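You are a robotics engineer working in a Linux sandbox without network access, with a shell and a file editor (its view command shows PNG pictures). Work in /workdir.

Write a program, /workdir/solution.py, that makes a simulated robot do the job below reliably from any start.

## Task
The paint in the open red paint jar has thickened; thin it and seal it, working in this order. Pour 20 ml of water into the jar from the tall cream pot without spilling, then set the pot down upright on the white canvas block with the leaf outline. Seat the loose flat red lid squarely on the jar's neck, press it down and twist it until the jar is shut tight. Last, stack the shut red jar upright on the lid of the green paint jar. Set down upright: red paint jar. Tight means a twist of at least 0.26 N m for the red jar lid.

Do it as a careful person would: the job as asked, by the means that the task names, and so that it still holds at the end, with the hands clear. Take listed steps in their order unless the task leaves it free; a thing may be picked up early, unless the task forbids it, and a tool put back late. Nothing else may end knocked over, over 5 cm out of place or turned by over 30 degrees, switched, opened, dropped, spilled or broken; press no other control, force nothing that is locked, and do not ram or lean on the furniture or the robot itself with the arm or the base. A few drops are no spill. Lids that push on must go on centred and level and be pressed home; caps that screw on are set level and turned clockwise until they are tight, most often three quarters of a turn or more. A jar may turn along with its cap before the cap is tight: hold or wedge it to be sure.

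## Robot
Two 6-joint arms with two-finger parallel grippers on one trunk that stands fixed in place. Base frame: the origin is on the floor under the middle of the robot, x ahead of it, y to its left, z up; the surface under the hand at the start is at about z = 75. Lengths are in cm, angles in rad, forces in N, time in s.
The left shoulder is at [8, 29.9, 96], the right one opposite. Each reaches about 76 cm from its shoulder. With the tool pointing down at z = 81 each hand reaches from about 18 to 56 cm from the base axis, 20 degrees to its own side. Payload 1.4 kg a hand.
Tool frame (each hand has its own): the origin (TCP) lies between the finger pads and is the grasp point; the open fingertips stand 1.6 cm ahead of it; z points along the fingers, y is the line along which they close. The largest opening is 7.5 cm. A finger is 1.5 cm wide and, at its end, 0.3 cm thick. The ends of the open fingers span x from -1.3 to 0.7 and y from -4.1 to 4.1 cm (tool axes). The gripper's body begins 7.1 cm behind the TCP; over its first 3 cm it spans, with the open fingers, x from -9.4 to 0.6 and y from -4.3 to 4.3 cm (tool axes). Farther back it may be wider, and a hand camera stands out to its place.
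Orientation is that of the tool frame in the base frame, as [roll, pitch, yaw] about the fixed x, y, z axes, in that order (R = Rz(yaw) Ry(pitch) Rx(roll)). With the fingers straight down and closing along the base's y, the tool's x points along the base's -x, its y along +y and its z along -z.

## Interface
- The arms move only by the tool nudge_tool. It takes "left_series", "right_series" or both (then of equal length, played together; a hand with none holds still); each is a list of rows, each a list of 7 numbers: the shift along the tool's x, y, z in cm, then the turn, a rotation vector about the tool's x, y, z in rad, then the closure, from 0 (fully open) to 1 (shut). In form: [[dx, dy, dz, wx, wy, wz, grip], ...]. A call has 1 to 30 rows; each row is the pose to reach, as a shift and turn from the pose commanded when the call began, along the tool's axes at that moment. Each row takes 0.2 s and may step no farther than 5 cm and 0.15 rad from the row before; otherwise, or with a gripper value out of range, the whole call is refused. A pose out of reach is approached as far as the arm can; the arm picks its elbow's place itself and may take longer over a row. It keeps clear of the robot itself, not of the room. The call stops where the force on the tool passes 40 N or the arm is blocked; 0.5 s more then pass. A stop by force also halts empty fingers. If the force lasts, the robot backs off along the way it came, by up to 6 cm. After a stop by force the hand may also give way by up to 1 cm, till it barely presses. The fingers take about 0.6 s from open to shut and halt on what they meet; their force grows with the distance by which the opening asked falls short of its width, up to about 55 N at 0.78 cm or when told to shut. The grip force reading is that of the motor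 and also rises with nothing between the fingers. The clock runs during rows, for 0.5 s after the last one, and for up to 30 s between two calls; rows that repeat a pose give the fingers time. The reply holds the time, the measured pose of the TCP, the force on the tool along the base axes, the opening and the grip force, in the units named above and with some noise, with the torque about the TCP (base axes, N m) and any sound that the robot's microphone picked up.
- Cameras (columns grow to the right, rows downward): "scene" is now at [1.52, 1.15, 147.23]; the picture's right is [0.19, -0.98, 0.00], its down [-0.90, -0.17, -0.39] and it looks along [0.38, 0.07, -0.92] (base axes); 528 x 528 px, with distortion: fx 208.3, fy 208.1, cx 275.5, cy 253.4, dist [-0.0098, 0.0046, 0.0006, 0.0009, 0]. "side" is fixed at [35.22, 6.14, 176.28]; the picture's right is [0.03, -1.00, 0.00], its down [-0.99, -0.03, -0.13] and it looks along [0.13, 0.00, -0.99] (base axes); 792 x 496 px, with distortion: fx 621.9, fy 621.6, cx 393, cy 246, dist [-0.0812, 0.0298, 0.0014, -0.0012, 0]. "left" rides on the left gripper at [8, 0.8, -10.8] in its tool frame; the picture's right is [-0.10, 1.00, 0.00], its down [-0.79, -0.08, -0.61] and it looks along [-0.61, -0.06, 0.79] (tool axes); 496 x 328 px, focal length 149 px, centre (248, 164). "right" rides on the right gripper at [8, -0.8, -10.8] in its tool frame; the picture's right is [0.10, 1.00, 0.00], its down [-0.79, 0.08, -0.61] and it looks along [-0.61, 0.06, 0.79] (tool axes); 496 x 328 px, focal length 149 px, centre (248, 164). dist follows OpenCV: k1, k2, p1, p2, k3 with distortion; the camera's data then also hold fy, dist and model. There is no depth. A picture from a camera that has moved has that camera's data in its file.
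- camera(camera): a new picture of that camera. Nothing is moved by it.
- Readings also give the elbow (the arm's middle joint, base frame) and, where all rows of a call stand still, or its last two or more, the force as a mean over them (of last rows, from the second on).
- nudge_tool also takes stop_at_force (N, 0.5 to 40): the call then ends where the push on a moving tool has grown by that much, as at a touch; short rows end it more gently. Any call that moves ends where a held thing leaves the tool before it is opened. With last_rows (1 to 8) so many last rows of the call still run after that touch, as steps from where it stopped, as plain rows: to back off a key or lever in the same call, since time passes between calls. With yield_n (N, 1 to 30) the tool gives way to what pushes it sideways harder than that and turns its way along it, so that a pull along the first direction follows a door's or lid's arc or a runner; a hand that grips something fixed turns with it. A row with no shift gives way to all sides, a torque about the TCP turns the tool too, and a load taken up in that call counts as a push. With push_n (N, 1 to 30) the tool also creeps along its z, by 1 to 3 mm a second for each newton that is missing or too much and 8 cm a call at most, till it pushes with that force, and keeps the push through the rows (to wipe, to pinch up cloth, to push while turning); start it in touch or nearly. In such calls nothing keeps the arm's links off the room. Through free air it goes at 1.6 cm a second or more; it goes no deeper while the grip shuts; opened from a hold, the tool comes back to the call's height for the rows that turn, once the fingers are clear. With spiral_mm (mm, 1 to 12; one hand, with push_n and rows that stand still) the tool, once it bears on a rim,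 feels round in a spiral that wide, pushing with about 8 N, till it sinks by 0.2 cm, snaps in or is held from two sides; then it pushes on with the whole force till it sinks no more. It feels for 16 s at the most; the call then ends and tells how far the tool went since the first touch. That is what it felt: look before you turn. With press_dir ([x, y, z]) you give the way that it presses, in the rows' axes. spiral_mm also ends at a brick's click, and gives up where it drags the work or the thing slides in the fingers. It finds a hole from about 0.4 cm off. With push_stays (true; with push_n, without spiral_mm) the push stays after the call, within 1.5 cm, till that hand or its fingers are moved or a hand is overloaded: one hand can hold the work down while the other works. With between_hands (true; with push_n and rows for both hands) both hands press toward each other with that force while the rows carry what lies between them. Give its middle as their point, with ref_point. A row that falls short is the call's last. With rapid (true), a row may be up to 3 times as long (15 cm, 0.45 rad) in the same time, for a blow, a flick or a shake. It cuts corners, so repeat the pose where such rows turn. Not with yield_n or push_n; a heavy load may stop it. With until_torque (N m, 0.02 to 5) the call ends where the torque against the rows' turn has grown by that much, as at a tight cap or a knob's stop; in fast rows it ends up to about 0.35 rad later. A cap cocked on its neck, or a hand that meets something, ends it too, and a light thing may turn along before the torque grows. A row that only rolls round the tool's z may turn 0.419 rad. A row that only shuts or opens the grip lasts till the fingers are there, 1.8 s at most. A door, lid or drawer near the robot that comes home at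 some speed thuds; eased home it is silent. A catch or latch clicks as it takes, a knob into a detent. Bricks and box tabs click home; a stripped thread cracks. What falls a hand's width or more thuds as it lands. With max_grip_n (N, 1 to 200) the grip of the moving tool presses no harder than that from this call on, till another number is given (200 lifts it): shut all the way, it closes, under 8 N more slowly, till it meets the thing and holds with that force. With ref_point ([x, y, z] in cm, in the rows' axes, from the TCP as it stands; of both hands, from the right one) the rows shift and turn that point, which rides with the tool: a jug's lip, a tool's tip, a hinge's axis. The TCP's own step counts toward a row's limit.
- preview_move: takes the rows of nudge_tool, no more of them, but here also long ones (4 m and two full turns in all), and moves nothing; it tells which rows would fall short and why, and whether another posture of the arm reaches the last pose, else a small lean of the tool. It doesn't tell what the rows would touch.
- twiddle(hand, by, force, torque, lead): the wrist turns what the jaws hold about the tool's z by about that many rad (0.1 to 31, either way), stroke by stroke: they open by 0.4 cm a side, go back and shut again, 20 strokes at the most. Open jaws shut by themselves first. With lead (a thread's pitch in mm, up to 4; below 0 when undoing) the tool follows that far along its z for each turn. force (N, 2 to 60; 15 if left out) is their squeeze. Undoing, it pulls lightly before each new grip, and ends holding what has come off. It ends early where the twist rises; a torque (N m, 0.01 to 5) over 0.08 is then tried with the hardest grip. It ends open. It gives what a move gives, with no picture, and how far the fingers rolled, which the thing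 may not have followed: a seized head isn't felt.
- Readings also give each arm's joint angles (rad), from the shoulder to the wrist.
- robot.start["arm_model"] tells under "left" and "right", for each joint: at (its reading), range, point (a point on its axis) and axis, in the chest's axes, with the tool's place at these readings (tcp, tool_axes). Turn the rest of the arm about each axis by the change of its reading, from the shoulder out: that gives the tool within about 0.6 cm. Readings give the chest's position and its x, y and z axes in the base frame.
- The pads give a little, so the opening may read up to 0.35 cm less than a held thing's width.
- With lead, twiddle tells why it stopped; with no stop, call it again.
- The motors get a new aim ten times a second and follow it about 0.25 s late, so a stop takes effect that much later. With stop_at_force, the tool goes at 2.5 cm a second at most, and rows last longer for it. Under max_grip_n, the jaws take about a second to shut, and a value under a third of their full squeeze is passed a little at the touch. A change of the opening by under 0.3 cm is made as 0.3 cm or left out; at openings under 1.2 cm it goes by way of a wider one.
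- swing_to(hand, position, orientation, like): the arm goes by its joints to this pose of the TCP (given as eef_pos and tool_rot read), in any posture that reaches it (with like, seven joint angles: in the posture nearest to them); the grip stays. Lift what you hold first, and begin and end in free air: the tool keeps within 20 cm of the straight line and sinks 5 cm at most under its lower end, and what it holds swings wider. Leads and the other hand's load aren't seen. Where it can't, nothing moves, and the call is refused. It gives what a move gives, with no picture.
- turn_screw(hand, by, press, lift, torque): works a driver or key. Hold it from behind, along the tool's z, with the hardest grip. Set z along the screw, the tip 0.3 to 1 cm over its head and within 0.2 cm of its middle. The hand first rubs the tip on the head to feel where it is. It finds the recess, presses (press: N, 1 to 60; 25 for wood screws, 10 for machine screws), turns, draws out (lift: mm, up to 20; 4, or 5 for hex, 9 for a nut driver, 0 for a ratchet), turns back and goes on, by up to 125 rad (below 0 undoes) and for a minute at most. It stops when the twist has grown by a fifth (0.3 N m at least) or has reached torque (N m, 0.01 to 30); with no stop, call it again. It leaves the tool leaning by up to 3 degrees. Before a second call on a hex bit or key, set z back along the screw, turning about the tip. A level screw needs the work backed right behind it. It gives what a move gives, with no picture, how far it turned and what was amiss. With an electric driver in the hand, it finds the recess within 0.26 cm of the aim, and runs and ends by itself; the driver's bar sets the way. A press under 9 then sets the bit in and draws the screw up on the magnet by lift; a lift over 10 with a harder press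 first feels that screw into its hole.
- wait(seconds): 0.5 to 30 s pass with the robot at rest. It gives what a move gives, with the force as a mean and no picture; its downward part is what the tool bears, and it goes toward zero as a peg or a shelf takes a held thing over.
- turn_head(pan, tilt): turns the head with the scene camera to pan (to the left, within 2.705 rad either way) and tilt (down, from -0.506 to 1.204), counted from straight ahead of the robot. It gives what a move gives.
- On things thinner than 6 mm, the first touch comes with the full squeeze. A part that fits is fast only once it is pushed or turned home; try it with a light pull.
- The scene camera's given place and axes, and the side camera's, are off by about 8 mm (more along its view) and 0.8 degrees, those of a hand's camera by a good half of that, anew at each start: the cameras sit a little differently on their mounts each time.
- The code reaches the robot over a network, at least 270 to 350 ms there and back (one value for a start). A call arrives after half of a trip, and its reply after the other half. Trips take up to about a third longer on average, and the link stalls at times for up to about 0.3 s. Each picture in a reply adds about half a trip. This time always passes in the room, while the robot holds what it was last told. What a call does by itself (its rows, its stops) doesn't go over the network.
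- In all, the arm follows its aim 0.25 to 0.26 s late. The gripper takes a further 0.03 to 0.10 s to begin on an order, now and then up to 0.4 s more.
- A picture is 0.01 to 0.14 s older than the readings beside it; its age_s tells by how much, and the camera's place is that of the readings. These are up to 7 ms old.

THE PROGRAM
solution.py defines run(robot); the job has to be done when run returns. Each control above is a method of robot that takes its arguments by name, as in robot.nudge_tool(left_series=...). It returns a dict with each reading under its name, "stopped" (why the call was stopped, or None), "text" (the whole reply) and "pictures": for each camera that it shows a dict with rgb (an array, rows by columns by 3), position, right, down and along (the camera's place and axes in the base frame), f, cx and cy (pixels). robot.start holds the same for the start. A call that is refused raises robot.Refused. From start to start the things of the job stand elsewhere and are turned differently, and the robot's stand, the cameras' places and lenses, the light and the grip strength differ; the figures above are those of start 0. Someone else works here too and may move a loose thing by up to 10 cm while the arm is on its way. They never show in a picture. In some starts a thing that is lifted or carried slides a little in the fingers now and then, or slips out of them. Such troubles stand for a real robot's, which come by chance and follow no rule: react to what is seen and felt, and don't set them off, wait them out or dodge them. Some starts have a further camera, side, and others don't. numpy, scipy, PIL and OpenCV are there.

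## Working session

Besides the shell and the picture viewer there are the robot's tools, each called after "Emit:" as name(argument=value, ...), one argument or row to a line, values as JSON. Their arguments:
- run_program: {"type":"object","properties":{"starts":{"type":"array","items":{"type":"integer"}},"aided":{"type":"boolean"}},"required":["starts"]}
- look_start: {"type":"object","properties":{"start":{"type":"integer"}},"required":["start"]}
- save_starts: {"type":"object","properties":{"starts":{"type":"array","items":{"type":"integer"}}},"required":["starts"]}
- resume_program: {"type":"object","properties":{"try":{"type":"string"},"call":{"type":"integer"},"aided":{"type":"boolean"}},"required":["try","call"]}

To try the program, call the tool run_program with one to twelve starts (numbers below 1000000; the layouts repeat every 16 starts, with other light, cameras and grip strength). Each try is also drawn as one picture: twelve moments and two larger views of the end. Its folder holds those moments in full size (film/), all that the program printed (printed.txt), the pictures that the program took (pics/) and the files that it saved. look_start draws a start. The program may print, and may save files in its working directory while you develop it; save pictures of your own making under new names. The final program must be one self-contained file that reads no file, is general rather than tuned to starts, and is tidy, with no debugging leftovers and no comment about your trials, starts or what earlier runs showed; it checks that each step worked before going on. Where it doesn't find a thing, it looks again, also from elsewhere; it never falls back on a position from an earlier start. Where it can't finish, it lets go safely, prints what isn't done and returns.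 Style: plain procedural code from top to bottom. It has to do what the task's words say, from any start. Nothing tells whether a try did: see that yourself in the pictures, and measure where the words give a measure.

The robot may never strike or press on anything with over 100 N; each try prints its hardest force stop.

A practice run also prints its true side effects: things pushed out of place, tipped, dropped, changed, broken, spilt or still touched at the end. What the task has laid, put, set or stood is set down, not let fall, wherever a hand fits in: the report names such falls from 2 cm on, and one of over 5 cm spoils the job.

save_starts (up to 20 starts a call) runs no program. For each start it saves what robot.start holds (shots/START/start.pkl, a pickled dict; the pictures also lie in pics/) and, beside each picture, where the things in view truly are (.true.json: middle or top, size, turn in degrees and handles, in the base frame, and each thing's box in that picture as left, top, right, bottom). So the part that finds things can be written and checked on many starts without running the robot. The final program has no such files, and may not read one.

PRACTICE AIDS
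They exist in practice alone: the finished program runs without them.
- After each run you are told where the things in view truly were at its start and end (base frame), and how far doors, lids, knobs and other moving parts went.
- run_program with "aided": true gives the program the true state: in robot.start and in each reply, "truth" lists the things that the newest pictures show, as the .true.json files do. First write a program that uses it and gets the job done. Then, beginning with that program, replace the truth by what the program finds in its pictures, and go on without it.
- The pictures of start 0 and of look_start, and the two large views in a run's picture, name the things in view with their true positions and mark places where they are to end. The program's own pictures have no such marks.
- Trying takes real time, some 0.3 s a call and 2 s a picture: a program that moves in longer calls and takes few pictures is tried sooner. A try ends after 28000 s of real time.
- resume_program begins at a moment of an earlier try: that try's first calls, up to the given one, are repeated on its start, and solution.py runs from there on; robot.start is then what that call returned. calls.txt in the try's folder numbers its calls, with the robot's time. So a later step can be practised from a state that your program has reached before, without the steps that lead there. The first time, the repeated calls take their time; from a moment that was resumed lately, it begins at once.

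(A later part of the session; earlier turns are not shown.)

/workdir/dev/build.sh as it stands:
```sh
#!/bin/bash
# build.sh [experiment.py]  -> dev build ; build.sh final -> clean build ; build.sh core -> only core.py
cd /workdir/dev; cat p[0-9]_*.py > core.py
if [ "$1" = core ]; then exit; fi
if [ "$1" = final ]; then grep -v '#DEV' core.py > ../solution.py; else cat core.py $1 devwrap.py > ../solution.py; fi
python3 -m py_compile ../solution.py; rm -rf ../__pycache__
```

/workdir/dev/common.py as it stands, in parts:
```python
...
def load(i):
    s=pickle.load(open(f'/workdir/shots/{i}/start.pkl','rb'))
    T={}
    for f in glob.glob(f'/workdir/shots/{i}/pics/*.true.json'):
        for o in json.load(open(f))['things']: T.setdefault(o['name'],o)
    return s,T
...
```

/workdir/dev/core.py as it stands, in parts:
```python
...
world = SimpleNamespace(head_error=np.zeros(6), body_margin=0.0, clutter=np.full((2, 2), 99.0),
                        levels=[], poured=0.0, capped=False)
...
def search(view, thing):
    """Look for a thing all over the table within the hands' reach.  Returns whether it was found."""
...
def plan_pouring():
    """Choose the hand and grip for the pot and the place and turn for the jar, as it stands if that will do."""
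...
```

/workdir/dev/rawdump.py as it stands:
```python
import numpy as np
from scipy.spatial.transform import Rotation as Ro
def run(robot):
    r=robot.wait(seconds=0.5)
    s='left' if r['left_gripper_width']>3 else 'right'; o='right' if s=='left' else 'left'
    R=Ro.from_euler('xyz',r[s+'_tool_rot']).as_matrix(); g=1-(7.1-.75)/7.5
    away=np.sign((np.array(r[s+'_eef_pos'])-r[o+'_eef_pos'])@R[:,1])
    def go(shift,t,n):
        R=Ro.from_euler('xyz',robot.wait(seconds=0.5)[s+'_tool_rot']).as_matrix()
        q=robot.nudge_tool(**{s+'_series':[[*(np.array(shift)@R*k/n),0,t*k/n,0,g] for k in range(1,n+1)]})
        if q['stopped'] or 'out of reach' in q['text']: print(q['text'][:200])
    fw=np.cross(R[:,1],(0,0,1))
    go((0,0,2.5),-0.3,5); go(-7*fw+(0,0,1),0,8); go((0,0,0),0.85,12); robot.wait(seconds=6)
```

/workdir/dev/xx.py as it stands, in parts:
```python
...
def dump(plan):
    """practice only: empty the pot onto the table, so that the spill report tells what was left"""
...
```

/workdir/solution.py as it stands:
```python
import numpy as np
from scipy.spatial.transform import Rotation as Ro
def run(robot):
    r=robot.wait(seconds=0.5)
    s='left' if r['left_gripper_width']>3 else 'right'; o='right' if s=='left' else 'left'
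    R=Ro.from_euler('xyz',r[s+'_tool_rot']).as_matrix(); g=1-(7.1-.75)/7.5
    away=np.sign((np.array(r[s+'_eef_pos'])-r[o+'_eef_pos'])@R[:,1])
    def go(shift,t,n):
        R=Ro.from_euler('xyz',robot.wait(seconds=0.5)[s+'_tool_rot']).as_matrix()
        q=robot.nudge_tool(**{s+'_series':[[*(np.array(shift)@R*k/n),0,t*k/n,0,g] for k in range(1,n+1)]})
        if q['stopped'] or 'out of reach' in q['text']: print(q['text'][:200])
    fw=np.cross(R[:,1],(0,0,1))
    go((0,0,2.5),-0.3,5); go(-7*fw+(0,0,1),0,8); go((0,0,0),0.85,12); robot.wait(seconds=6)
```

```bash
cd /workdir/dev && grep -E 'tilt|level' ../runs/074_start631/debug.txt | sed 's/#[0-9]* //g' | paste - - | cut -c1-170 | awk 'NR%2==0' ; grep -E 'tilt|level' ../runs/075_start633/debug.txt | sed 's/#[0-9]* //g' | paste - - | cut -c1-170 | awk 'NR%3==0'; cp rawdump.py ../solution.py; tail -2 ../runs/074_start631/calls.txt
```

```text
tilt 1.319 [-0.07 -0.15  0.12 -6.28  0.01] [76.8, 89.7] [42.0, -10.4, 78.0]	(6.0/2.9) level 1.82 poured -0.3
tilt 1.329 [ 0.1  -0.15  0.06 -6.28  0.01] [76.8, 89.7] [42.0, -10.3, 78.0]	(7.4/1.6) level 1.86 poured 0.4
tilt 1.339 [ 0.01 -0.09  0.04 -6.28  0.01] [76.8, 89.7] [42.0, -10.2, 78.0]	(6.0/1.9) level 1.85 poured 0.3
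tilt 1.349 [-0.01  0.03  0.08 -6.28  0.01] [76.9, 89.7] [42.0, -10.2, 78.0]	(7.4/1.8) level 1.92 poured 1.9
tilt 1.359 [ 0.07  0.01  0.06 -6.28  0.01] [77.0, 89.7] [42.0, -10.2, 78.0]	(7.4/2.2) level 1.97 poured 3.1
tilt 1.369 [-0.03 -0.01  0.04 -6.28  0.01] [77.0, 89.7] [41.9, -10.1, 78.0]	(7.4/1.6) level 2.00 poured 3.8
tilt 1.379 [ 0.07 -0.09  0.03 -6.28  0.01] [77.0, 89.7] [41.9, -10.1, 78.0]	(7.6/1.0) level 2.06 poured 5.3
tilt 1.389 [ 0.08 -0.02  0.06 -6.29  0.01] [77.1, 89.7] [41.9, -10.1, 78.0]	(8.2/1.3) level 2.14 poured 7.1
tilt 1.399 [ 0.08 -0.05  0.04 -6.29  0.01] [77.2, 89.7] [41.9, -10.1, 78.0]	(8.0/1.3) level 2.22 poured 9.2
tilt 1.409 [ 0.02 -0.05  0.04 -6.28  0.01] [77.2, 89.7] [41.9, -10.0, 78.0]	(8.1/1.2) level 2.31 poured 11.2
tilt 1.419 [ 0.07 -0.05  0.03 -6.28  0.01] [77.3, 89.7] [41.9, -10.0, 78.0]	(7.1/1.8) level 2.40 poured 13.4
tilt 1.429 [ 0.05 -0.11  0.06 -6.28  0.01] [77.4, 89.7] [41.9, -10.0, 78.0]	(6.7/2.4) level 2.56 poured 17.2
tilt 1.439 [-0.01 -0.17  0.04 -6.28  0.01] [77.4, 89.7] [41.9, -10.0, 78.0]	(6.9/1.8) level 2.65 poured 19.3
tilt 1.449 [ 0.02 -0.02 -0.03 -6.28  0.01] [77.0, 89.7] [41.9, -10.0, 78.0]	(6.5/1.9) level 2.63 poured 19.0
tilt 1.459 [ 0.05 -0.1  -0.06 -6.28  0.01] [77.0, 89.7] [41.9, -10.0, 78.0]	(6.1/1.8) level 2.64 poured 19.2
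tilt 1.469 [ 0.08 -0.08 -0.01 -6.28  0.  ] [77.1, 89.8] [41.9, -10.0, 78.0]	(5.7/1.8) level 2.66 poured 19.7
tilt 1.288 [ 0.23 -0.05  0.29 -6.28  0.01] [77.8, 89.3] [42.2, 4.0, 78.0]	(5.2/2.0) level 1.76 poured -0.1
tilt 1.303 [ 0.29 -0.02  0.23 -6.28  0.  ] [77.9, 89.3] [42.1, 4.1, 78.0]	(7.9/2.0) level 1.80 poured 0.7
tilt 1.318 [ 0.22 -0.06  0.22 -6.28  0.  ] [77.9, 89.3] [42.1, 4.1, 78.0]	(6.2/2.3) level 1.90 poured 3.1
tilt 1.333 [ 0.19 -0.09  0.26 -6.28  0.01] [78.1, 89.2] [42.1, 4.1, 78.0]	(6.6/1.9) level 2.07 poured 7.1
tilt 1.348 [ 0.21 -0.02  0.26 -6.28  0.01] [78.2, 89.3] [42.1, 4.1, 78.0]	(6.3/1.9) level 2.21 poured 10.6
tilt 1.363 [ 0.17 -0.1   0.24 -6.28  0.01] [78.3, 89.2] [42.0, 4.2, 78.0]	(7.1/1.6) level 2.40 poured 15.1
tilt 1.378 [ 0.11 -0.03  0.27 -6.28  0.01] [78.3, 89.3] [42.0, 4.2, 78.0]	(6.1/2.2) level 2.46 poured 16.6
tilt 1.393 [ 0.16 -0.04  0.25 -6.28  0.01] [78.4, 89.3] [42.0, 4.2, 78.0]	(6.0/2.1) level 2.59 poured 19.8
tilt 1.408 [ 0.1   0.04  0.28 -6.28  0.01] [78.6, 89.3] [42.0, 4.2, 78.0]	(5.1/2.1) level 2.70 poured 22.3
tilt 1.423 [ 0.11 -0.03  0.27 -6.28  0.01] [78.6, 89.2] [42.0, 4.2, 78.0]	(5.8/2.5) level 2.82 poured 25.4
tilt 1.438 [ 0.02 -0.01  0.29 -6.28  0.01] [78.8, 89.2] [42.0, 4.2, 78.0]	
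240 594.2 s wait
241 594.6 s camera
```

Emit:
resume_program(
  try="074_start631",
  call=241,
)

```text
start 631: the program ran to its end; ended at 615 s after 8 calls; force stops 0; side effects: brush pot tipped; spilled 33 ml or g; brush pot is still touched; something was spilt; picture: runs/076_start631/film.png
truly, at the start (base frame, cm): brush pot middle [47.6, -19.7, 80.0], turned 22.0 degrees; red paint jar middle [43.5, 7.5, 78.0], turned 51.0 degrees; leaf canvas block middle [37.4, -36.8, 75.8], turned -58.0 degrees; green paint jar middle [58.0, -10.7, 78.0], turned -45.0 degrees; red jar lid middle [37.0, -2.7, 75.7], turned 180.0 degrees; green jar lid middle [58.0, -10.7, 80.6], turned -45.0 degrees
truly, at the end (base frame, cm): brush pot middle [46.1, -23.1, 87.9], turned 7.0 degrees; red paint jar middle [41.9, -10.0, 78.0], turned 54.0 degrees; leaf canvas block middle [37.4, -36.8, 75.8], turned -58.0 degrees; green paint jar middle [58.0, -10.7, 78.0], turned -45.0 degrees; red jar lid middle [37.0, -2.7, 75.7], turned 180.0 degrees; green jar lid middle [58.0, -10.7, 80.6], turned -45.0 degrees; juice cup middle [68.6, -21.0, 79.9], turned 180.0 degrees; yellow jar lid middle [68.0, -11.9, 80.6], turned -36.0 degrees; yellow paint jar middle [68.0, -11.9, 78.0], turned -36.0 degrees; water bottle middle [78.2, -30.6, 89.4], turned 158.0 degrees; green bottle cap middle [78.2, -30.6, 103.3], turned 158.0 degrees; bottle side tripod leg middle [77.2, -48.8, 76.3], turned to -0.0 degrees (shut 0.0, open 72.0)
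truly, parts that move: bottle side tripod leg turns from 0 (shut) to 72 (open) degrees: -0 at the start, -0 to -0 on the way, -0 at the end
```

Emit:
resume_program(
  try="062_start631",
  call=127,
)

```text
start 631: the program ran to its end; ended at 278 s after 8 calls; force stops 0; side effects: brush pot tipped; spilled 59 ml or g; brush pot is still touched; something was spilt; picture: runs/077_start631/film.png
truly, at the start (base frame, cm): brush pot middle [47.6, -19.7, 80.0], turned 22.0 degrees; red paint jar middle [43.5, 7.5, 78.0], turned 51.0 degrees; leaf canvas block middle [37.4, -36.8, 75.8], turned -58.0 degrees; green paint jar middle [58.0, -10.7, 78.0], turned -45.0 degrees; red jar lid middle [37.0, -2.7, 75.7], turned 180.0 degrees; green jar lid middle [58.0, -10.7, 80.6], turned -45.0 degrees
truly, at the end (base frame, cm): brush pot middle [46.3, -23.1, 86.5], turned 16.0 degrees; red paint jar middle [41.9, -10.3, 78.0], turned 54.0 degrees; leaf canvas block middle [37.4, -36.8, 75.8], turned -58.0 degrees; green paint jar middle [58.0, -10.7, 78.0], turned -45.0 degrees; red jar lid middle [37.0, -2.7, 75.7], turned 180.0 degrees; green jar lid middle [58.0, -10.7, 80.6], turned -45.0 degrees; juice cup middle [68.6, -21.0, 79.9], turned 180.0 degrees; yellow jar lid middle [68.0, -11.9, 80.6], turned -36.0 degrees; yellow paint jar middle [68.0, -11.9, 78.0], turned -36.0 degrees; water bottle middle [78.2, -30.6, 89.4], turned 158.0 degrees; green bottle cap middle [78.2, -30.6, 103.3], turned 158.0 degrees; bottle side tripod leg middle [77.2, -48.8, 76.3], turned to -0.0 degrees (shut 0.0, open 72.0)
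truly, parts that move: bottle side tripod leg turns from 0 (shut) to 72 (open) degrees: -0 at the start, -0 to -0 on the way, -0 at the end; camera swivel turns from -90 (shut) to 90 (open) degrees: -0 at the start, -0 to -0 on the way, -0 at the end
```

```bash
cd /workdir/dev && cat > x101.py <<'E'
def check_canvas(): pass
def ready_jar(): return plan_pouring()
def pour(plan):
    dump(plan); raise SystemExit
E
cat x0.py x101.py > xx.py; ./build.sh xx.py
```

```text
(no output)
```

Emit:
run_program(
  starts=[620,621,622,623,624,625,628,629,632,634],
  aided=true,
)

```text
start 620: the program ran to its end; ended at 167 s after 73 calls; force stops 0; side effects: brush pot tipped; spilled 51 ml or g; brush pot is still touched; something was spilt; picture: runs/078_start620/film.png
truly, at the start (base frame, cm): brush pot middle [31.9, -29.8, 80.0], turned 38.0 degrees; red paint jar middle [46.6, -4.5, 78.0], turned 93.0 degrees; leaf canvas block middle [20.4, -44.3, 75.8], turned -178.0 degrees; green paint jar middle [42.8, -32.2, 78.0], turned -90.0 degrees; green jar lid middle [42.8, -32.2, 80.6], turned -90.0 degrees; yellow jar lid middle [49.0, -40.1, 80.6], turned -81.0 degrees; yellow paint jar middle [49.0, -40.1, 78.0], turned -81.0 degrees; juice cup middle [30.2, -59.9, 79.9], turned 135.0 degrees; green bottle cap middle [30.2, -73.4, 103.3], turned 113.0 degrees; red jar lid middle [33.6, -11.7, 75.7], turned 135.0 degrees; water bottle middle [30.2, -73.4, 89.4], turned 113.0 degrees
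truly, at the end (base frame, cm): brush pot middle [33.3, -24.7, 85.2], turned 126.0 degrees; red paint jar middle [46.6, -4.5, 78.0], turned 93.0 degrees; leaf canvas block middle [20.4, -44.3, 75.8], turned -178.0 degrees; green paint jar middle [42.8, -32.2, 78.0], turned -90.0 degrees; green jar lid middle [42.8, -32.2, 80.6], turned -90.0 degrees; red jar lid middle [33.6, -11.7, 75.7], turned 135.0 degrees; yellow jar lid middle [49.0, -40.1, 80.6], turned -81.0 degrees; yellow paint jar middle [49.0, -40.1, 78.0], turned -81.0 degrees; juice cup middle [30.2, -59.9, 79.9], turned 135.0 degrees; flower canvas block middle [72.1, -39.6, 75.8], turned -132.0 degrees

start 621: the program ran to its end; ended at 167 s after 69 calls; force stops 0; side effects: brush pot tipped; spilled 56 ml or g; brush pot is still touched; something was spilt; picture: runs/078_start621/film.png
truly, at the start (base frame, cm): brush pot middle [40.4, -11.2, 80.0], turned -41.0 degrees; red paint jar middle [37.1, 8.5, 78.0], turned -173.0 degrees; leaf canvas block middle [34.2, -31.2, 75.8], turned 76.0 degrees; green paint jar middle [58.0, -9.3, 78.0], turned -45.0 degrees; red jar lid middle [37.0, -1.3, 75.7], turned 180.0 degrees; green jar lid middle [58.0, -9.3, 80.6], turned -45.0 degrees; yellow jar lid middle [68.0, -10.5, 80.6], turned -36.0 degrees
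truly, at the end (base frame, cm): brush pot middle [42.5, -15.0, 85.3], turned 20.0 degrees; red paint jar middle [37.1, 8.5, 78.0], turned -173.0 degrees; leaf canvas block middle [34.2, -31.2, 75.8], turned 76.0 degrees; green paint jar middle [58.0, -9.3, 78.0], turned -45.0 degrees; red jar lid middle [37.0, -1.3, 75.7], turned 180.0 degrees; green jar lid middle [58.0, -9.3, 80.6], turned -45.0 degrees; yellow jar lid middle [68.0, -10.5, 80.6], turned -36.0 degrees; yellow paint jar middle [68.0, -10.5, 78.0], turned -36.0 degrees; juice cup middle [68.6, -21.0, 79.9], turned 180.0 degrees; water bottle middle [78.2, -30.6, 89.4], turned 158.0 degrees; green bottle cap middle [78.2, -30.6, 103.3], turned 158.0 degrees; sponge middle [58.0, 57.0, 76.6]

start 622: the program ran to its end; ended at 231 s after 100 calls; force stops 0; side effects: brush pot tipped; spilled 48 ml or g; brush pot is still touched; something was spilt; picture: runs/078_start622/film.png
truly, at the start (base frame, cm): brush pot middle [32.0, 7.7, 80.0], turned 104.0 degrees; red paint jar middle [43.8, 24.2, 78.0], turned -60.0 degrees; leaf canvas block middle [41.8, -18.3, 75.8], turned -36.0 degrees; green paint jar middle [53.0, 11.0, 78.0], turned -45.0 degrees; red jar lid middle [32.0, 19.0, 75.7], turned -180.0 degrees; juice cup middle [63.6, -21.0, 79.9], turned 180.0 degrees; green jar lid middle [53.0, 11.0, 80.6], turned -45.0 degrees; water bottle middle [73.2, -30.6, 89.4], turned 158.0 degrees; green bottle cap middle [73.2, -30.6, 103.3], turned 158.0 degrees; yellow jar lid middle [63.0, 9.8, 80.6], turned -36.0 degrees; bottle side tripod leg middle [72.2, -48.8, 76.3], turned to -0.0 degrees (shut 0.0, open 72.0); yellow paint jar middle [63.0, 9.8, 78.0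], turned -36.0 degrees; camera swivel middle [75.1, -52.0, 92.4], turned to -0.0 degrees (shut -90.0, open 90.0); stick camera middle [75.1, -52.1, 83.7], turned 158.0 degrees; camera head middle [75.1, -52.0, 94.7], turned to -0.0 degrees (shut -30.0, open 30.0); pink rinse cup middle [81.9, -41.0, 80.0], turned -180.0 degrees
truly, at the end (base frame, cm): brush pot middle [35.2, 3.5, 84.4], turned -120.0 degrees; red paint jar middle [43.8, 24.2, 78.0], turned -60.0 degrees; leaf canvas block middle [41.8, -18.3, 75.8], turned -36.0 degrees; green paint jar middle [53.0, 11.0, 78.0], turned -45.0 degrees; red jar lid middle [32.0, 19.0, 75.7], turned -180.0 degrees; green jar lid middle [53.0, 11.0, 80.6], turned -45.0 degrees; yellow jar lid middle [63.0, 9.8, 80.6], turned -36.0 degrees; yellow paint jar middle [63.0, 9.8, 78.0], turned -36.0 degrees; juice cup middle [63.6, -21.0, 79.9], turned 180.0 degrees; sponge middle [53.0, 57.0, 76.6]
truly, parts that move: bottle side tripod leg turns from 0 (shut) to 72 (open) degrees: -0 at the start, -0 to -0 on the way, -0 at the end; camera swivel turns from -90 (shut) to 90 (open) degrees: -0 at the start, -0 to -0 on the way, -0 at the end; camera head turns from -30 (shut) to 30 (open) degrees: -0 at the start, -0 to -0 on the way, -0 at the end
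#68 the pot has slid by 3.0 cm between the fingers

start 623: the program ran to its end; ended at 292 s after 125 calls; force stops 0; side effects: none; picture: runs/078_start623/film.png
truly, at the start (base frame, cm): brush pot middle [40.3, -5.9, 80.0], turned 102.0 degrees; red paint jar middle [48.9, 38.1, 78.0], turned -134.0 degrees; leaf canvas block middle [46.4, -21.8, 75.8], turned 88.0 degrees; green paint jar middle [58.0, 11.4, 78.0], turned -45.0 degrees; red jar lid middle [37.0, 19.4, 75.7], turned -180.0 degrees; juice cup middle [68.6, -16.0, 79.9], turned 180.0 degrees; green jar lid middle [58.0, 11.4, 80.6], turned -45.0 degrees; water bottle middle [78.2, -25.6, 89.4], turned 158.0 degrees; green bottle cap middle [78.2, -25.6, 103.3], turned 158.0 degrees; bottle side tripod leg middle [77.2, -43.8, 76.3], turned to -0.0 degrees (shut 0.0, open 72.0); camera swivel middle [80.1, -47.0, 92.4], turned to -0.0 degrees (shut -90.0, open 90.0); stick camera middle [80.1, -47.1, 83.7], turned 158.0 degrees; camera head middle [80.1, -47.0, 94.7], turned to -0.0 degrees (shut -30.0, open 30.0); yellow jar lid middle [68.0, 10.2, 80.6], turned -36.0 degrees; framed basket painting middle [65.7, -64.2, 101.9], turned 144.0 degrees
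truly, at the end (base frame, cm): brush pot middle [40.3, -5.9, 80.0], turned 102.0 degrees; red paint jar middle [48.9, 38.1, 78.0], turned -134.0 degrees; leaf canvas block middle [46.4, -21.8, 75.8], turned 88.0 degrees; green paint jar middle [58.0, 11.4, 78.0], turned -45.0 degrees; red jar lid middle [37.0, 19.4, 75.7], turned -180.0 degrees
truly, parts that move: bottle side tripod leg turns from 0 (shut) to 72 (open) degrees: -0 at the start, -0 to -0 on the way, -0 at the end; camera swivel turns from -90 (shut) to 90 (open) degrees: -0 at the start, -0 to -0 on the way, -0 at the end; camera head turns from -30 (shut) to 30 (open) degrees: -0 at the start, -0 to -0 on the way, -0 at the end
#51 the right hand can't get a look at the red jar
#53 the right hand can't get a look at the red jar
#55 the right hand can't get a look at the red jar
#57 the right hand can't get a look at the red jar
#59 the right hand can't get a look at the red jar
#75 the right hand can't get a look at the red jar
#101 the red jar isn't where it was
#125 the right hand can't get a look at the red jar
#125 not done: pouring 20 ml of water into the red jar; standing the pot on the leaf canvas; shutting the red jar tight; stacking the red jar on the green jar

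start 624: the program ran to its end; ended at 263 s after 111 calls; force stops 0; side effects: none; picture: runs/078_start624/film.png
truly, at the start (base frame, cm): brush pot middle [50.1, 9.2, 80.0], turned -2.0 degrees; red paint jar middle [53.0, 31.9, 78.0], turned -171.0 degrees; leaf canvas block middle [42.8, -15.1, 75.8], turned 84.0 degrees; green paint jar middle [63.0, 11.8, 78.0], turned -45.0 degrees; red jar lid middle [42.0, 19.8, 75.7], turned -180.0 degrees; juice cup middle [73.6, -16.0, 79.9], turned 180.0 degrees; water bottle middle [83.2, -25.6, 89.4], turned 158.0 degrees; green jar lid middle [63.0, 11.8, 80.6], turned -45.0 degrees
truly, at the end (base frame, cm): brush pot middle [50.1, 9.2, 80.0], turned -2.0 degrees; red paint jar middle [53.0, 31.9, 78.0], turned -171.0 degrees; leaf canvas block middle [42.8, -15.1, 75.8], turned 84.0 degrees; green paint jar middle [63.0, 11.8, 78.0], turned -45.0 degrees; red jar lid middle [42.0, 19.8, 75.7], turned -180.0 degrees
#51 the right hand can't get a look at the red jar
#53 the right hand can't get a look at the red jar
#55 the right hand can't get a look at the red jar
#57 the right hand can't get a look at the red jar
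#59 the right hand can't get a look at the red jar
#61 the right hand can't get a look at the red jar
#81 the red jar isn't where it was
#109 the red jar isn't where it was
#111 not done: pouring 20 ml of water into the red jar; standing the pot on the leaf canvas; shutting the red jar tight; stacking the red jar on the green jar

start 625: the program ran to its end; ended at 161 s after 70 calls; force stops 0; side effects: brush pot tipped; spilled 51 ml or g; brush pot is still touched; something was spilt; picture: runs/078_start625/film.png
truly, at the start (base frame, cm): brush pot middle [30.3, -20.0, 80.0], turned -130.0 degrees; red paint jar middle [41.3, -1.4, 78.0], turned 88.0 degrees; leaf canvas block middle [18.9, -45.2, 75.8], turned -122.0 degrees; green paint jar middle [37.4, -27.5, 78.0], turned -90.0 degrees; green jar lid middle [37.4, -27.5, 80.6], turned -90.0 degrees; yellow jar lid middle [43.6, -35.4, 80.6], turned -81.0 degrees; yellow paint jar middle [43.6, -35.4, 78.0], turned -81.0 degrees; red jar lid middle [28.2, -7.0, 75.7], turned 135.0 degrees; juice cup middle [37.2, -59.9, 79.9], turned 135.0 degrees; green bottle cap middle [37.2, -73.4, 103.3], turned 113.0 degrees; water bottle middle [37.2, -73.4, 89.4], turned 113.0 degrees
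truly, at the end (base frame, cm): brush pot middle [28.8, -24.6, 84.6], turned 139.0 degrees; red paint jar middle [41.3, -1.4, 78.0], turned 88.0 degrees; leaf canvas block middle [18.9, -45.2, 75.8], turned -122.0 degrees; green paint jar middle [37.4, -27.5, 78.0], turned -90.0 degrees; green jar lid middle [37.4, -27.5, 80.6], turned -90.0 degrees; yellow jar lid middle [43.6, -35.4, 80.6], turned -81.0 degrees; red jar lid middle [28.2, -7.0, 75.7], turned 135.0 degrees; yellow paint jar middle [43.6, -35.4, 78.0], turned -81.0 degrees; juice cup middle [37.2, -59.9, 79.9], turned 135.0 degrees

start 628: the program ran to its end; ended at 159 s after 69 calls; force stops 0; side effects: brush pot tipped; spilled 59 ml or g; brush pot is still touched; something was spilt; picture: runs/078_start628/film.png
truly, at the start (base frame, cm): brush pot middle [50.0, -11.3, 80.0], turned 180.0 degrees; red paint jar middle [50.8, -2.9, 78.0], turned -106.0 degrees; leaf canvas block middle [52.6, -31.5, 75.8], turned 122.0 degrees; green paint jar middle [63.0, -5.3, 78.0], turned -45.0 degrees; red jar lid middle [42.0, 2.7, 75.7], turned 180.0 degrees; green jar lid middle [63.0, -5.3, 80.6], turned -45.0 degrees
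truly, at the end (base frame, cm): brush pot middle [48.9, -15.8, 84.9], turned -165.0 degrees; red paint jar middle [50.8, -2.9, 78.0], turned -106.0 degrees; leaf canvas block middle [52.6, -31.5, 75.8], turned 122.0 degrees; green paint jar middle [63.0, -5.3, 78.0], turned -45.0 degrees; green jar lid middle [63.0, -5.3, 80.6], turned -45.0 degrees; red jar lid middle [42.0, 2.7, 75.7], turned 180.0 degrees; juice cup middle [73.6, -21.0, 79.9], turned 180.0 degrees; yellow jar lid middle [73.0, -6.5, 80.6], turned -36.0 degrees; yellow paint jar middle [73.0, -6.5, 78.0], turned -36.0 degrees; water bottle middle [83.2, -30.6, 89.4], turned 158.0 degrees; green bottle cap middle [83.2, -30.6, 103.3], turned 158.0 degrees

start 629: the program ran to its end; ended at 167 s after 72 calls; force stops 0; side effects: brush pot tipped; spilled 54 ml or g; brush pot is still touched; something was spilt; picture: runs/078_start629/film.png
truly, at the start (base frame, cm): brush pot middle [43.2, -9.7, 80.0], turned 160.0 degrees; red paint jar middle [46.5, 13.8, 78.0], turned -79.0 degrees; leaf canvas block middle [49.4, -25.4, 75.8], turned -2.0 degrees; green paint jar middle [67.8, -3.0, 78.0], turned -45.0 degrees; red jar lid middle [46.8, 5.0, 75.7], turned 180.0 degrees; green jar lid middle [67.8, -3.0, 80.6], turned -45.0 degrees
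truly, at the end (base frame, cm): brush pot middle [42.8, -5.6, 85.2], turned 16.0 degrees; red paint jar middle [46.5, 13.8, 78.0], turned -79.0 degrees; leaf canvas block middle [49.4, -25.4, 75.8], turned -2.0 degrees; green paint jar middle [67.8, -3.0, 78.0], turned -45.0 degrees; red jar lid middle [46.8, 5.0, 75.7], turned 180.0 degrees; green jar lid middle [67.8, -3.0, 80.6], turned -45.0 degrees; juice cup middle [68.6, -26.0, 79.9], turned 180.0 degrees; yellow jar lid middle [77.8, -4.2, 80.6], turned -36.0 degrees; yellow paint jar middle [77.8, -4.2, 78.0], turned -36.0 degrees; sponge middle [58.0, 52.0, 76.6]

start 632: the program ran to its end; ended at 158 s after 70 calls; force stops 0; side effects: brush pot tipped; spilled 50 ml or g; brush pot is still touched; something was spilt; picture: runs/078_start632/film.png
truly, at the start (base frame, cm): brush pot middle [31.6, -4.1, 80.0], turned -95.0 degrees; red paint jar middle [41.2, 10.4, 78.0], turned 176.0 degrees; leaf canvas block middle [41.0, -23.9, 75.8], turned -162.0 degrees; green paint jar middle [54.2, 7.0, 78.0], turned -45.0 degrees; red jar lid middle [33.2, 15.0, 75.7], turned 180.0 degrees; green jar lid middle [54.2, 7.0, 80.6], turned -45.0 degrees; yellow jar lid middle [64.2, 5.8, 80.6], turned -36.0 degrees; yellow paint jar middle [64.2, 5.8, 78.0], turned -36.0 degrees
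truly, at the end (base frame, cm): brush pot middle [35.3, -7.1, 84.9], turned 68.0 degrees; red paint jar middle [41.2, 10.4, 78.0], turned 176.0 degrees; leaf canvas block middle [41.0, -23.9, 75.8], turned -162.0 degrees; green paint jar middle [54.2, 7.0, 78.0], turned -45.0 degrees; red jar lid middle [33.2, 15.0, 75.7], turned 180.0 degrees; green jar lid middle [54.2, 7.0, 80.6], turned -45.0 degrees; yellow jar lid middle [64.2, 5.8, 80.6], turned -36.0 degrees; yellow paint jar middle [64.2, 5.8, 78.0], turned -36.0 degrees; juice cup middle [73.6, -16.0, 79.9], turned 180.0 degrees

start 634: the program ran to its end; ended at 160 s after 70 calls; force stops 0; side effects: brush pot tipped; spilled 45 ml or g; brush pot is still touched; something was spilt; picture: runs/078_start634/film.png
truly, at the start (base frame, cm): brush pot middle [40.4, -3.0, 80.0], turned 59.0 degrees; red paint jar middle [43.6, 17.9, 78.0], turned 1.0 degrees; leaf canvas block middle [37.9, -21.8, 75.8], turned -123.0 degrees; green paint jar middle [61.1, 2.0, 78.0], turned -45.0 degrees; red jar lid middle [40.1, 10.0, 75.7], turned 180.0 degrees; framed basket painting middle [60.6, -69.3, 101.9], turned 144.0 degrees; green jar lid middle [61.1, 2.0, 80.6], turned -45.0 degrees
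truly, at the end (base frame, cm): brush pot middle [36.6, 3.2, 85.4], turned 50.0 degrees; red paint jar middle [43.6, 17.9, 78.0], turned 1.0 degrees; leaf canvas block middle [37.9, -21.8, 75.8], turned -123.0 degrees; green paint jar middle [61.1, 2.0, 78.0], turned -45.0 degrees; red jar lid middle [40.1, 10.0, 75.7], turned 180.0 degrees; green jar lid middle [61.1, 2.0, 80.6], turned -45.0 degrees; yellow jar lid middle [71.1, 0.8, 80.6], turned -36.0 degrees; yellow paint jar middle [71.1, 0.8, 78.0], turned -36.0 degrees; juice cup middle [63.6, -21.0, 79.9], turned 180.0 degrees; sponge middle [53.0, 57.0, 76.6]
```

```bash
cd /workdir/dev && cat > t103.py <<'E'
import pickle,sys,re,numpy as np
V0={620:51,621:56,622:48,625:51,628:59,629:54,632:50,634:45,631:59,633:53}
def model(t,R=3.2,L=9.7):
    x=np.linspace(0,L,400); h=np.clip(x/np.tan(t),0,2*R); a=np.arccos(1-h/R); return np.trapezoid(R*R*(a-np.sin(a)*np.cos(a)),x)
print([(t,round(model(t),1)) for t in (1.15,1.2,1.25,1.3,1.35,1.4)])
for s,v0 in V0.items():
    run=f'062_start{s}'; D=pickle.load(open(f'../runs/{run}/log.pkl','rb')); S=[]
    for l in open(f'../runs/{run}/debug.txt').read().splitlines():
        m=re.search(r'#(\d+) level \S+ poured (\S+)',l); t=re.search(r'tilt (\S+) is (\S+)',l)
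        if m and t:
            P={o['name']:o for o in D['log'][int(m[1])-1]['reply']['truth']}['brush pot']
            S.append([float(t[2]),np.radians(P['tilt']),float(m[2])])
        elif m and S: S[-1][2]=float(m[2])
    S=np.array(S); k=np.argmax(S[:,2]>1.5); k=max(k-1,0) if s!=633 else k-5; off=(S[k:,1]-S[k:,0])
    print(s,f'off {off.mean():.3f} rng {np.ptp(off):.3f}',' '.join(f'{t+off.mean():.3f}:{v0-p:.1f}({v0-p-model(t+off.mean()):.1f})' for t,_,p in S[k:]))
E
python3 t103.py
```

```text
[(1.15, np.float64(99.0)), (1.2, np.float64(82.5)), (1.25, np.float64(66.9)), (1.3, np.float64(52.3)), (1.35, np.float64(38.8)), (1.4, np.float64(26.7))]
620 off -0.002 rng 0.012 1.294:51.3(-2.6) 1.312:46.3(-2.6) 1.336:38.7(-3.7) 1.348:33.7(-5.6) 1.359:31.0(-5.5)
621 off -0.022 rng 0.012 1.278:56.2(-2.3) 1.296:49.5(-3.8) 1.319:43.5(-3.5) 1.326:42.3(-2.8) 1.341:39.2(-1.9) 1.341:38.9(-2.2) 1.348:37.1(-2.2)
622 off -0.017 rng 0.013 1.297:47.8(-5.3) 1.323:42.4(-3.5) 1.337:38.3(-3.9) 1.364:33.6(-1.7) 1.376:31.6(-0.7) 1.378:31.4(-0.4) 1.378:31.5(-0.3) 1.385:28.1(-2.1)
625 off -0.022 rng 0.016 1.281:51.3(-6.4) 1.303:43.4(-8.1) 1.327:39.8(-5.1) 1.341:37.7(-3.5) 1.352:36.1(-2.3) 1.353:34.9(-3.2) 1.357:35.1(-2.0) 1.369:32.3(-1.8)
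628 off -0.019 rng 0.018 1.242:59.2(-10.2) 1.259:55.4(-8.9) 1.280:49.1(-9.0) 1.298:45.1(-7.8) 1.307:42.9(-7.5) 1.315:43.2(-5.0) 1.321:42.4(-4.2) 1.326:40.8(-4.4) 1.326:41.1(-4.1) 1.333:40.0(-3.4)
629 off -0.191 rng 0.010 1.286:54.4(-1.9) 1.308:46.8(-3.2) 1.322:40.4(-5.8) 1.331:37.7(-6.1) 1.347:37.4(-2.2) 1.347:37.6(-2.0) 1.347:37.8(-1.8) 1.359:35.0(-1.5)
632 off -0.012 rng 0.007 1.288:50.1(-5.5) 1.308:45.3(-4.7) 1.327:42.9(-1.9) 1.346:39.3(-0.5) 1.365:35.1(0.1) 1.376:29.8(-2.5)
634 off -0.029 rng 0.011 1.308:45.5(-4.5) 1.326:39.5(-5.6) 1.343:38.2(-2.4) 1.367:31.3(-3.2) 1.373:32.1(-1.0) 1.383:30.6(-0.1) 1.395:28.3(0.5) 1.399:27.0(0.1) 1.411:24.4(0.2)
631 off -0.082 rng 0.015 1.232:59.3(-13.0) 1.258:54.0(-10.4) 1.277:51.5(-7.3) 1.296:49.2(-4.1) 1.317:44.8(-2.7) 1.331:41.0(-2.7) 1.332:41.2(-2.3) 1.340:37.3(-4.1)
633 off -0.006 rng 0.011 1.272:53.4(-6.9) 1.292:52.4(-2.2) 1.310:52.1(2.6) 1.333:52.5(9.2) 1.357:52.8(15.7) 1.378:33.3(1.4)
```

```bash
cd /workdir/dev && cat > x102.py <<'E'
_pour=pour
def check_canvas(): pass
def pour(plan):
    _pour(plan); print('W',f'{world.poured:.1f}'); dump(plan); raise SystemExit
E
cat x0.py x102.py > xx.py; ./build.sh xx.py
```

```text
(no output)
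```

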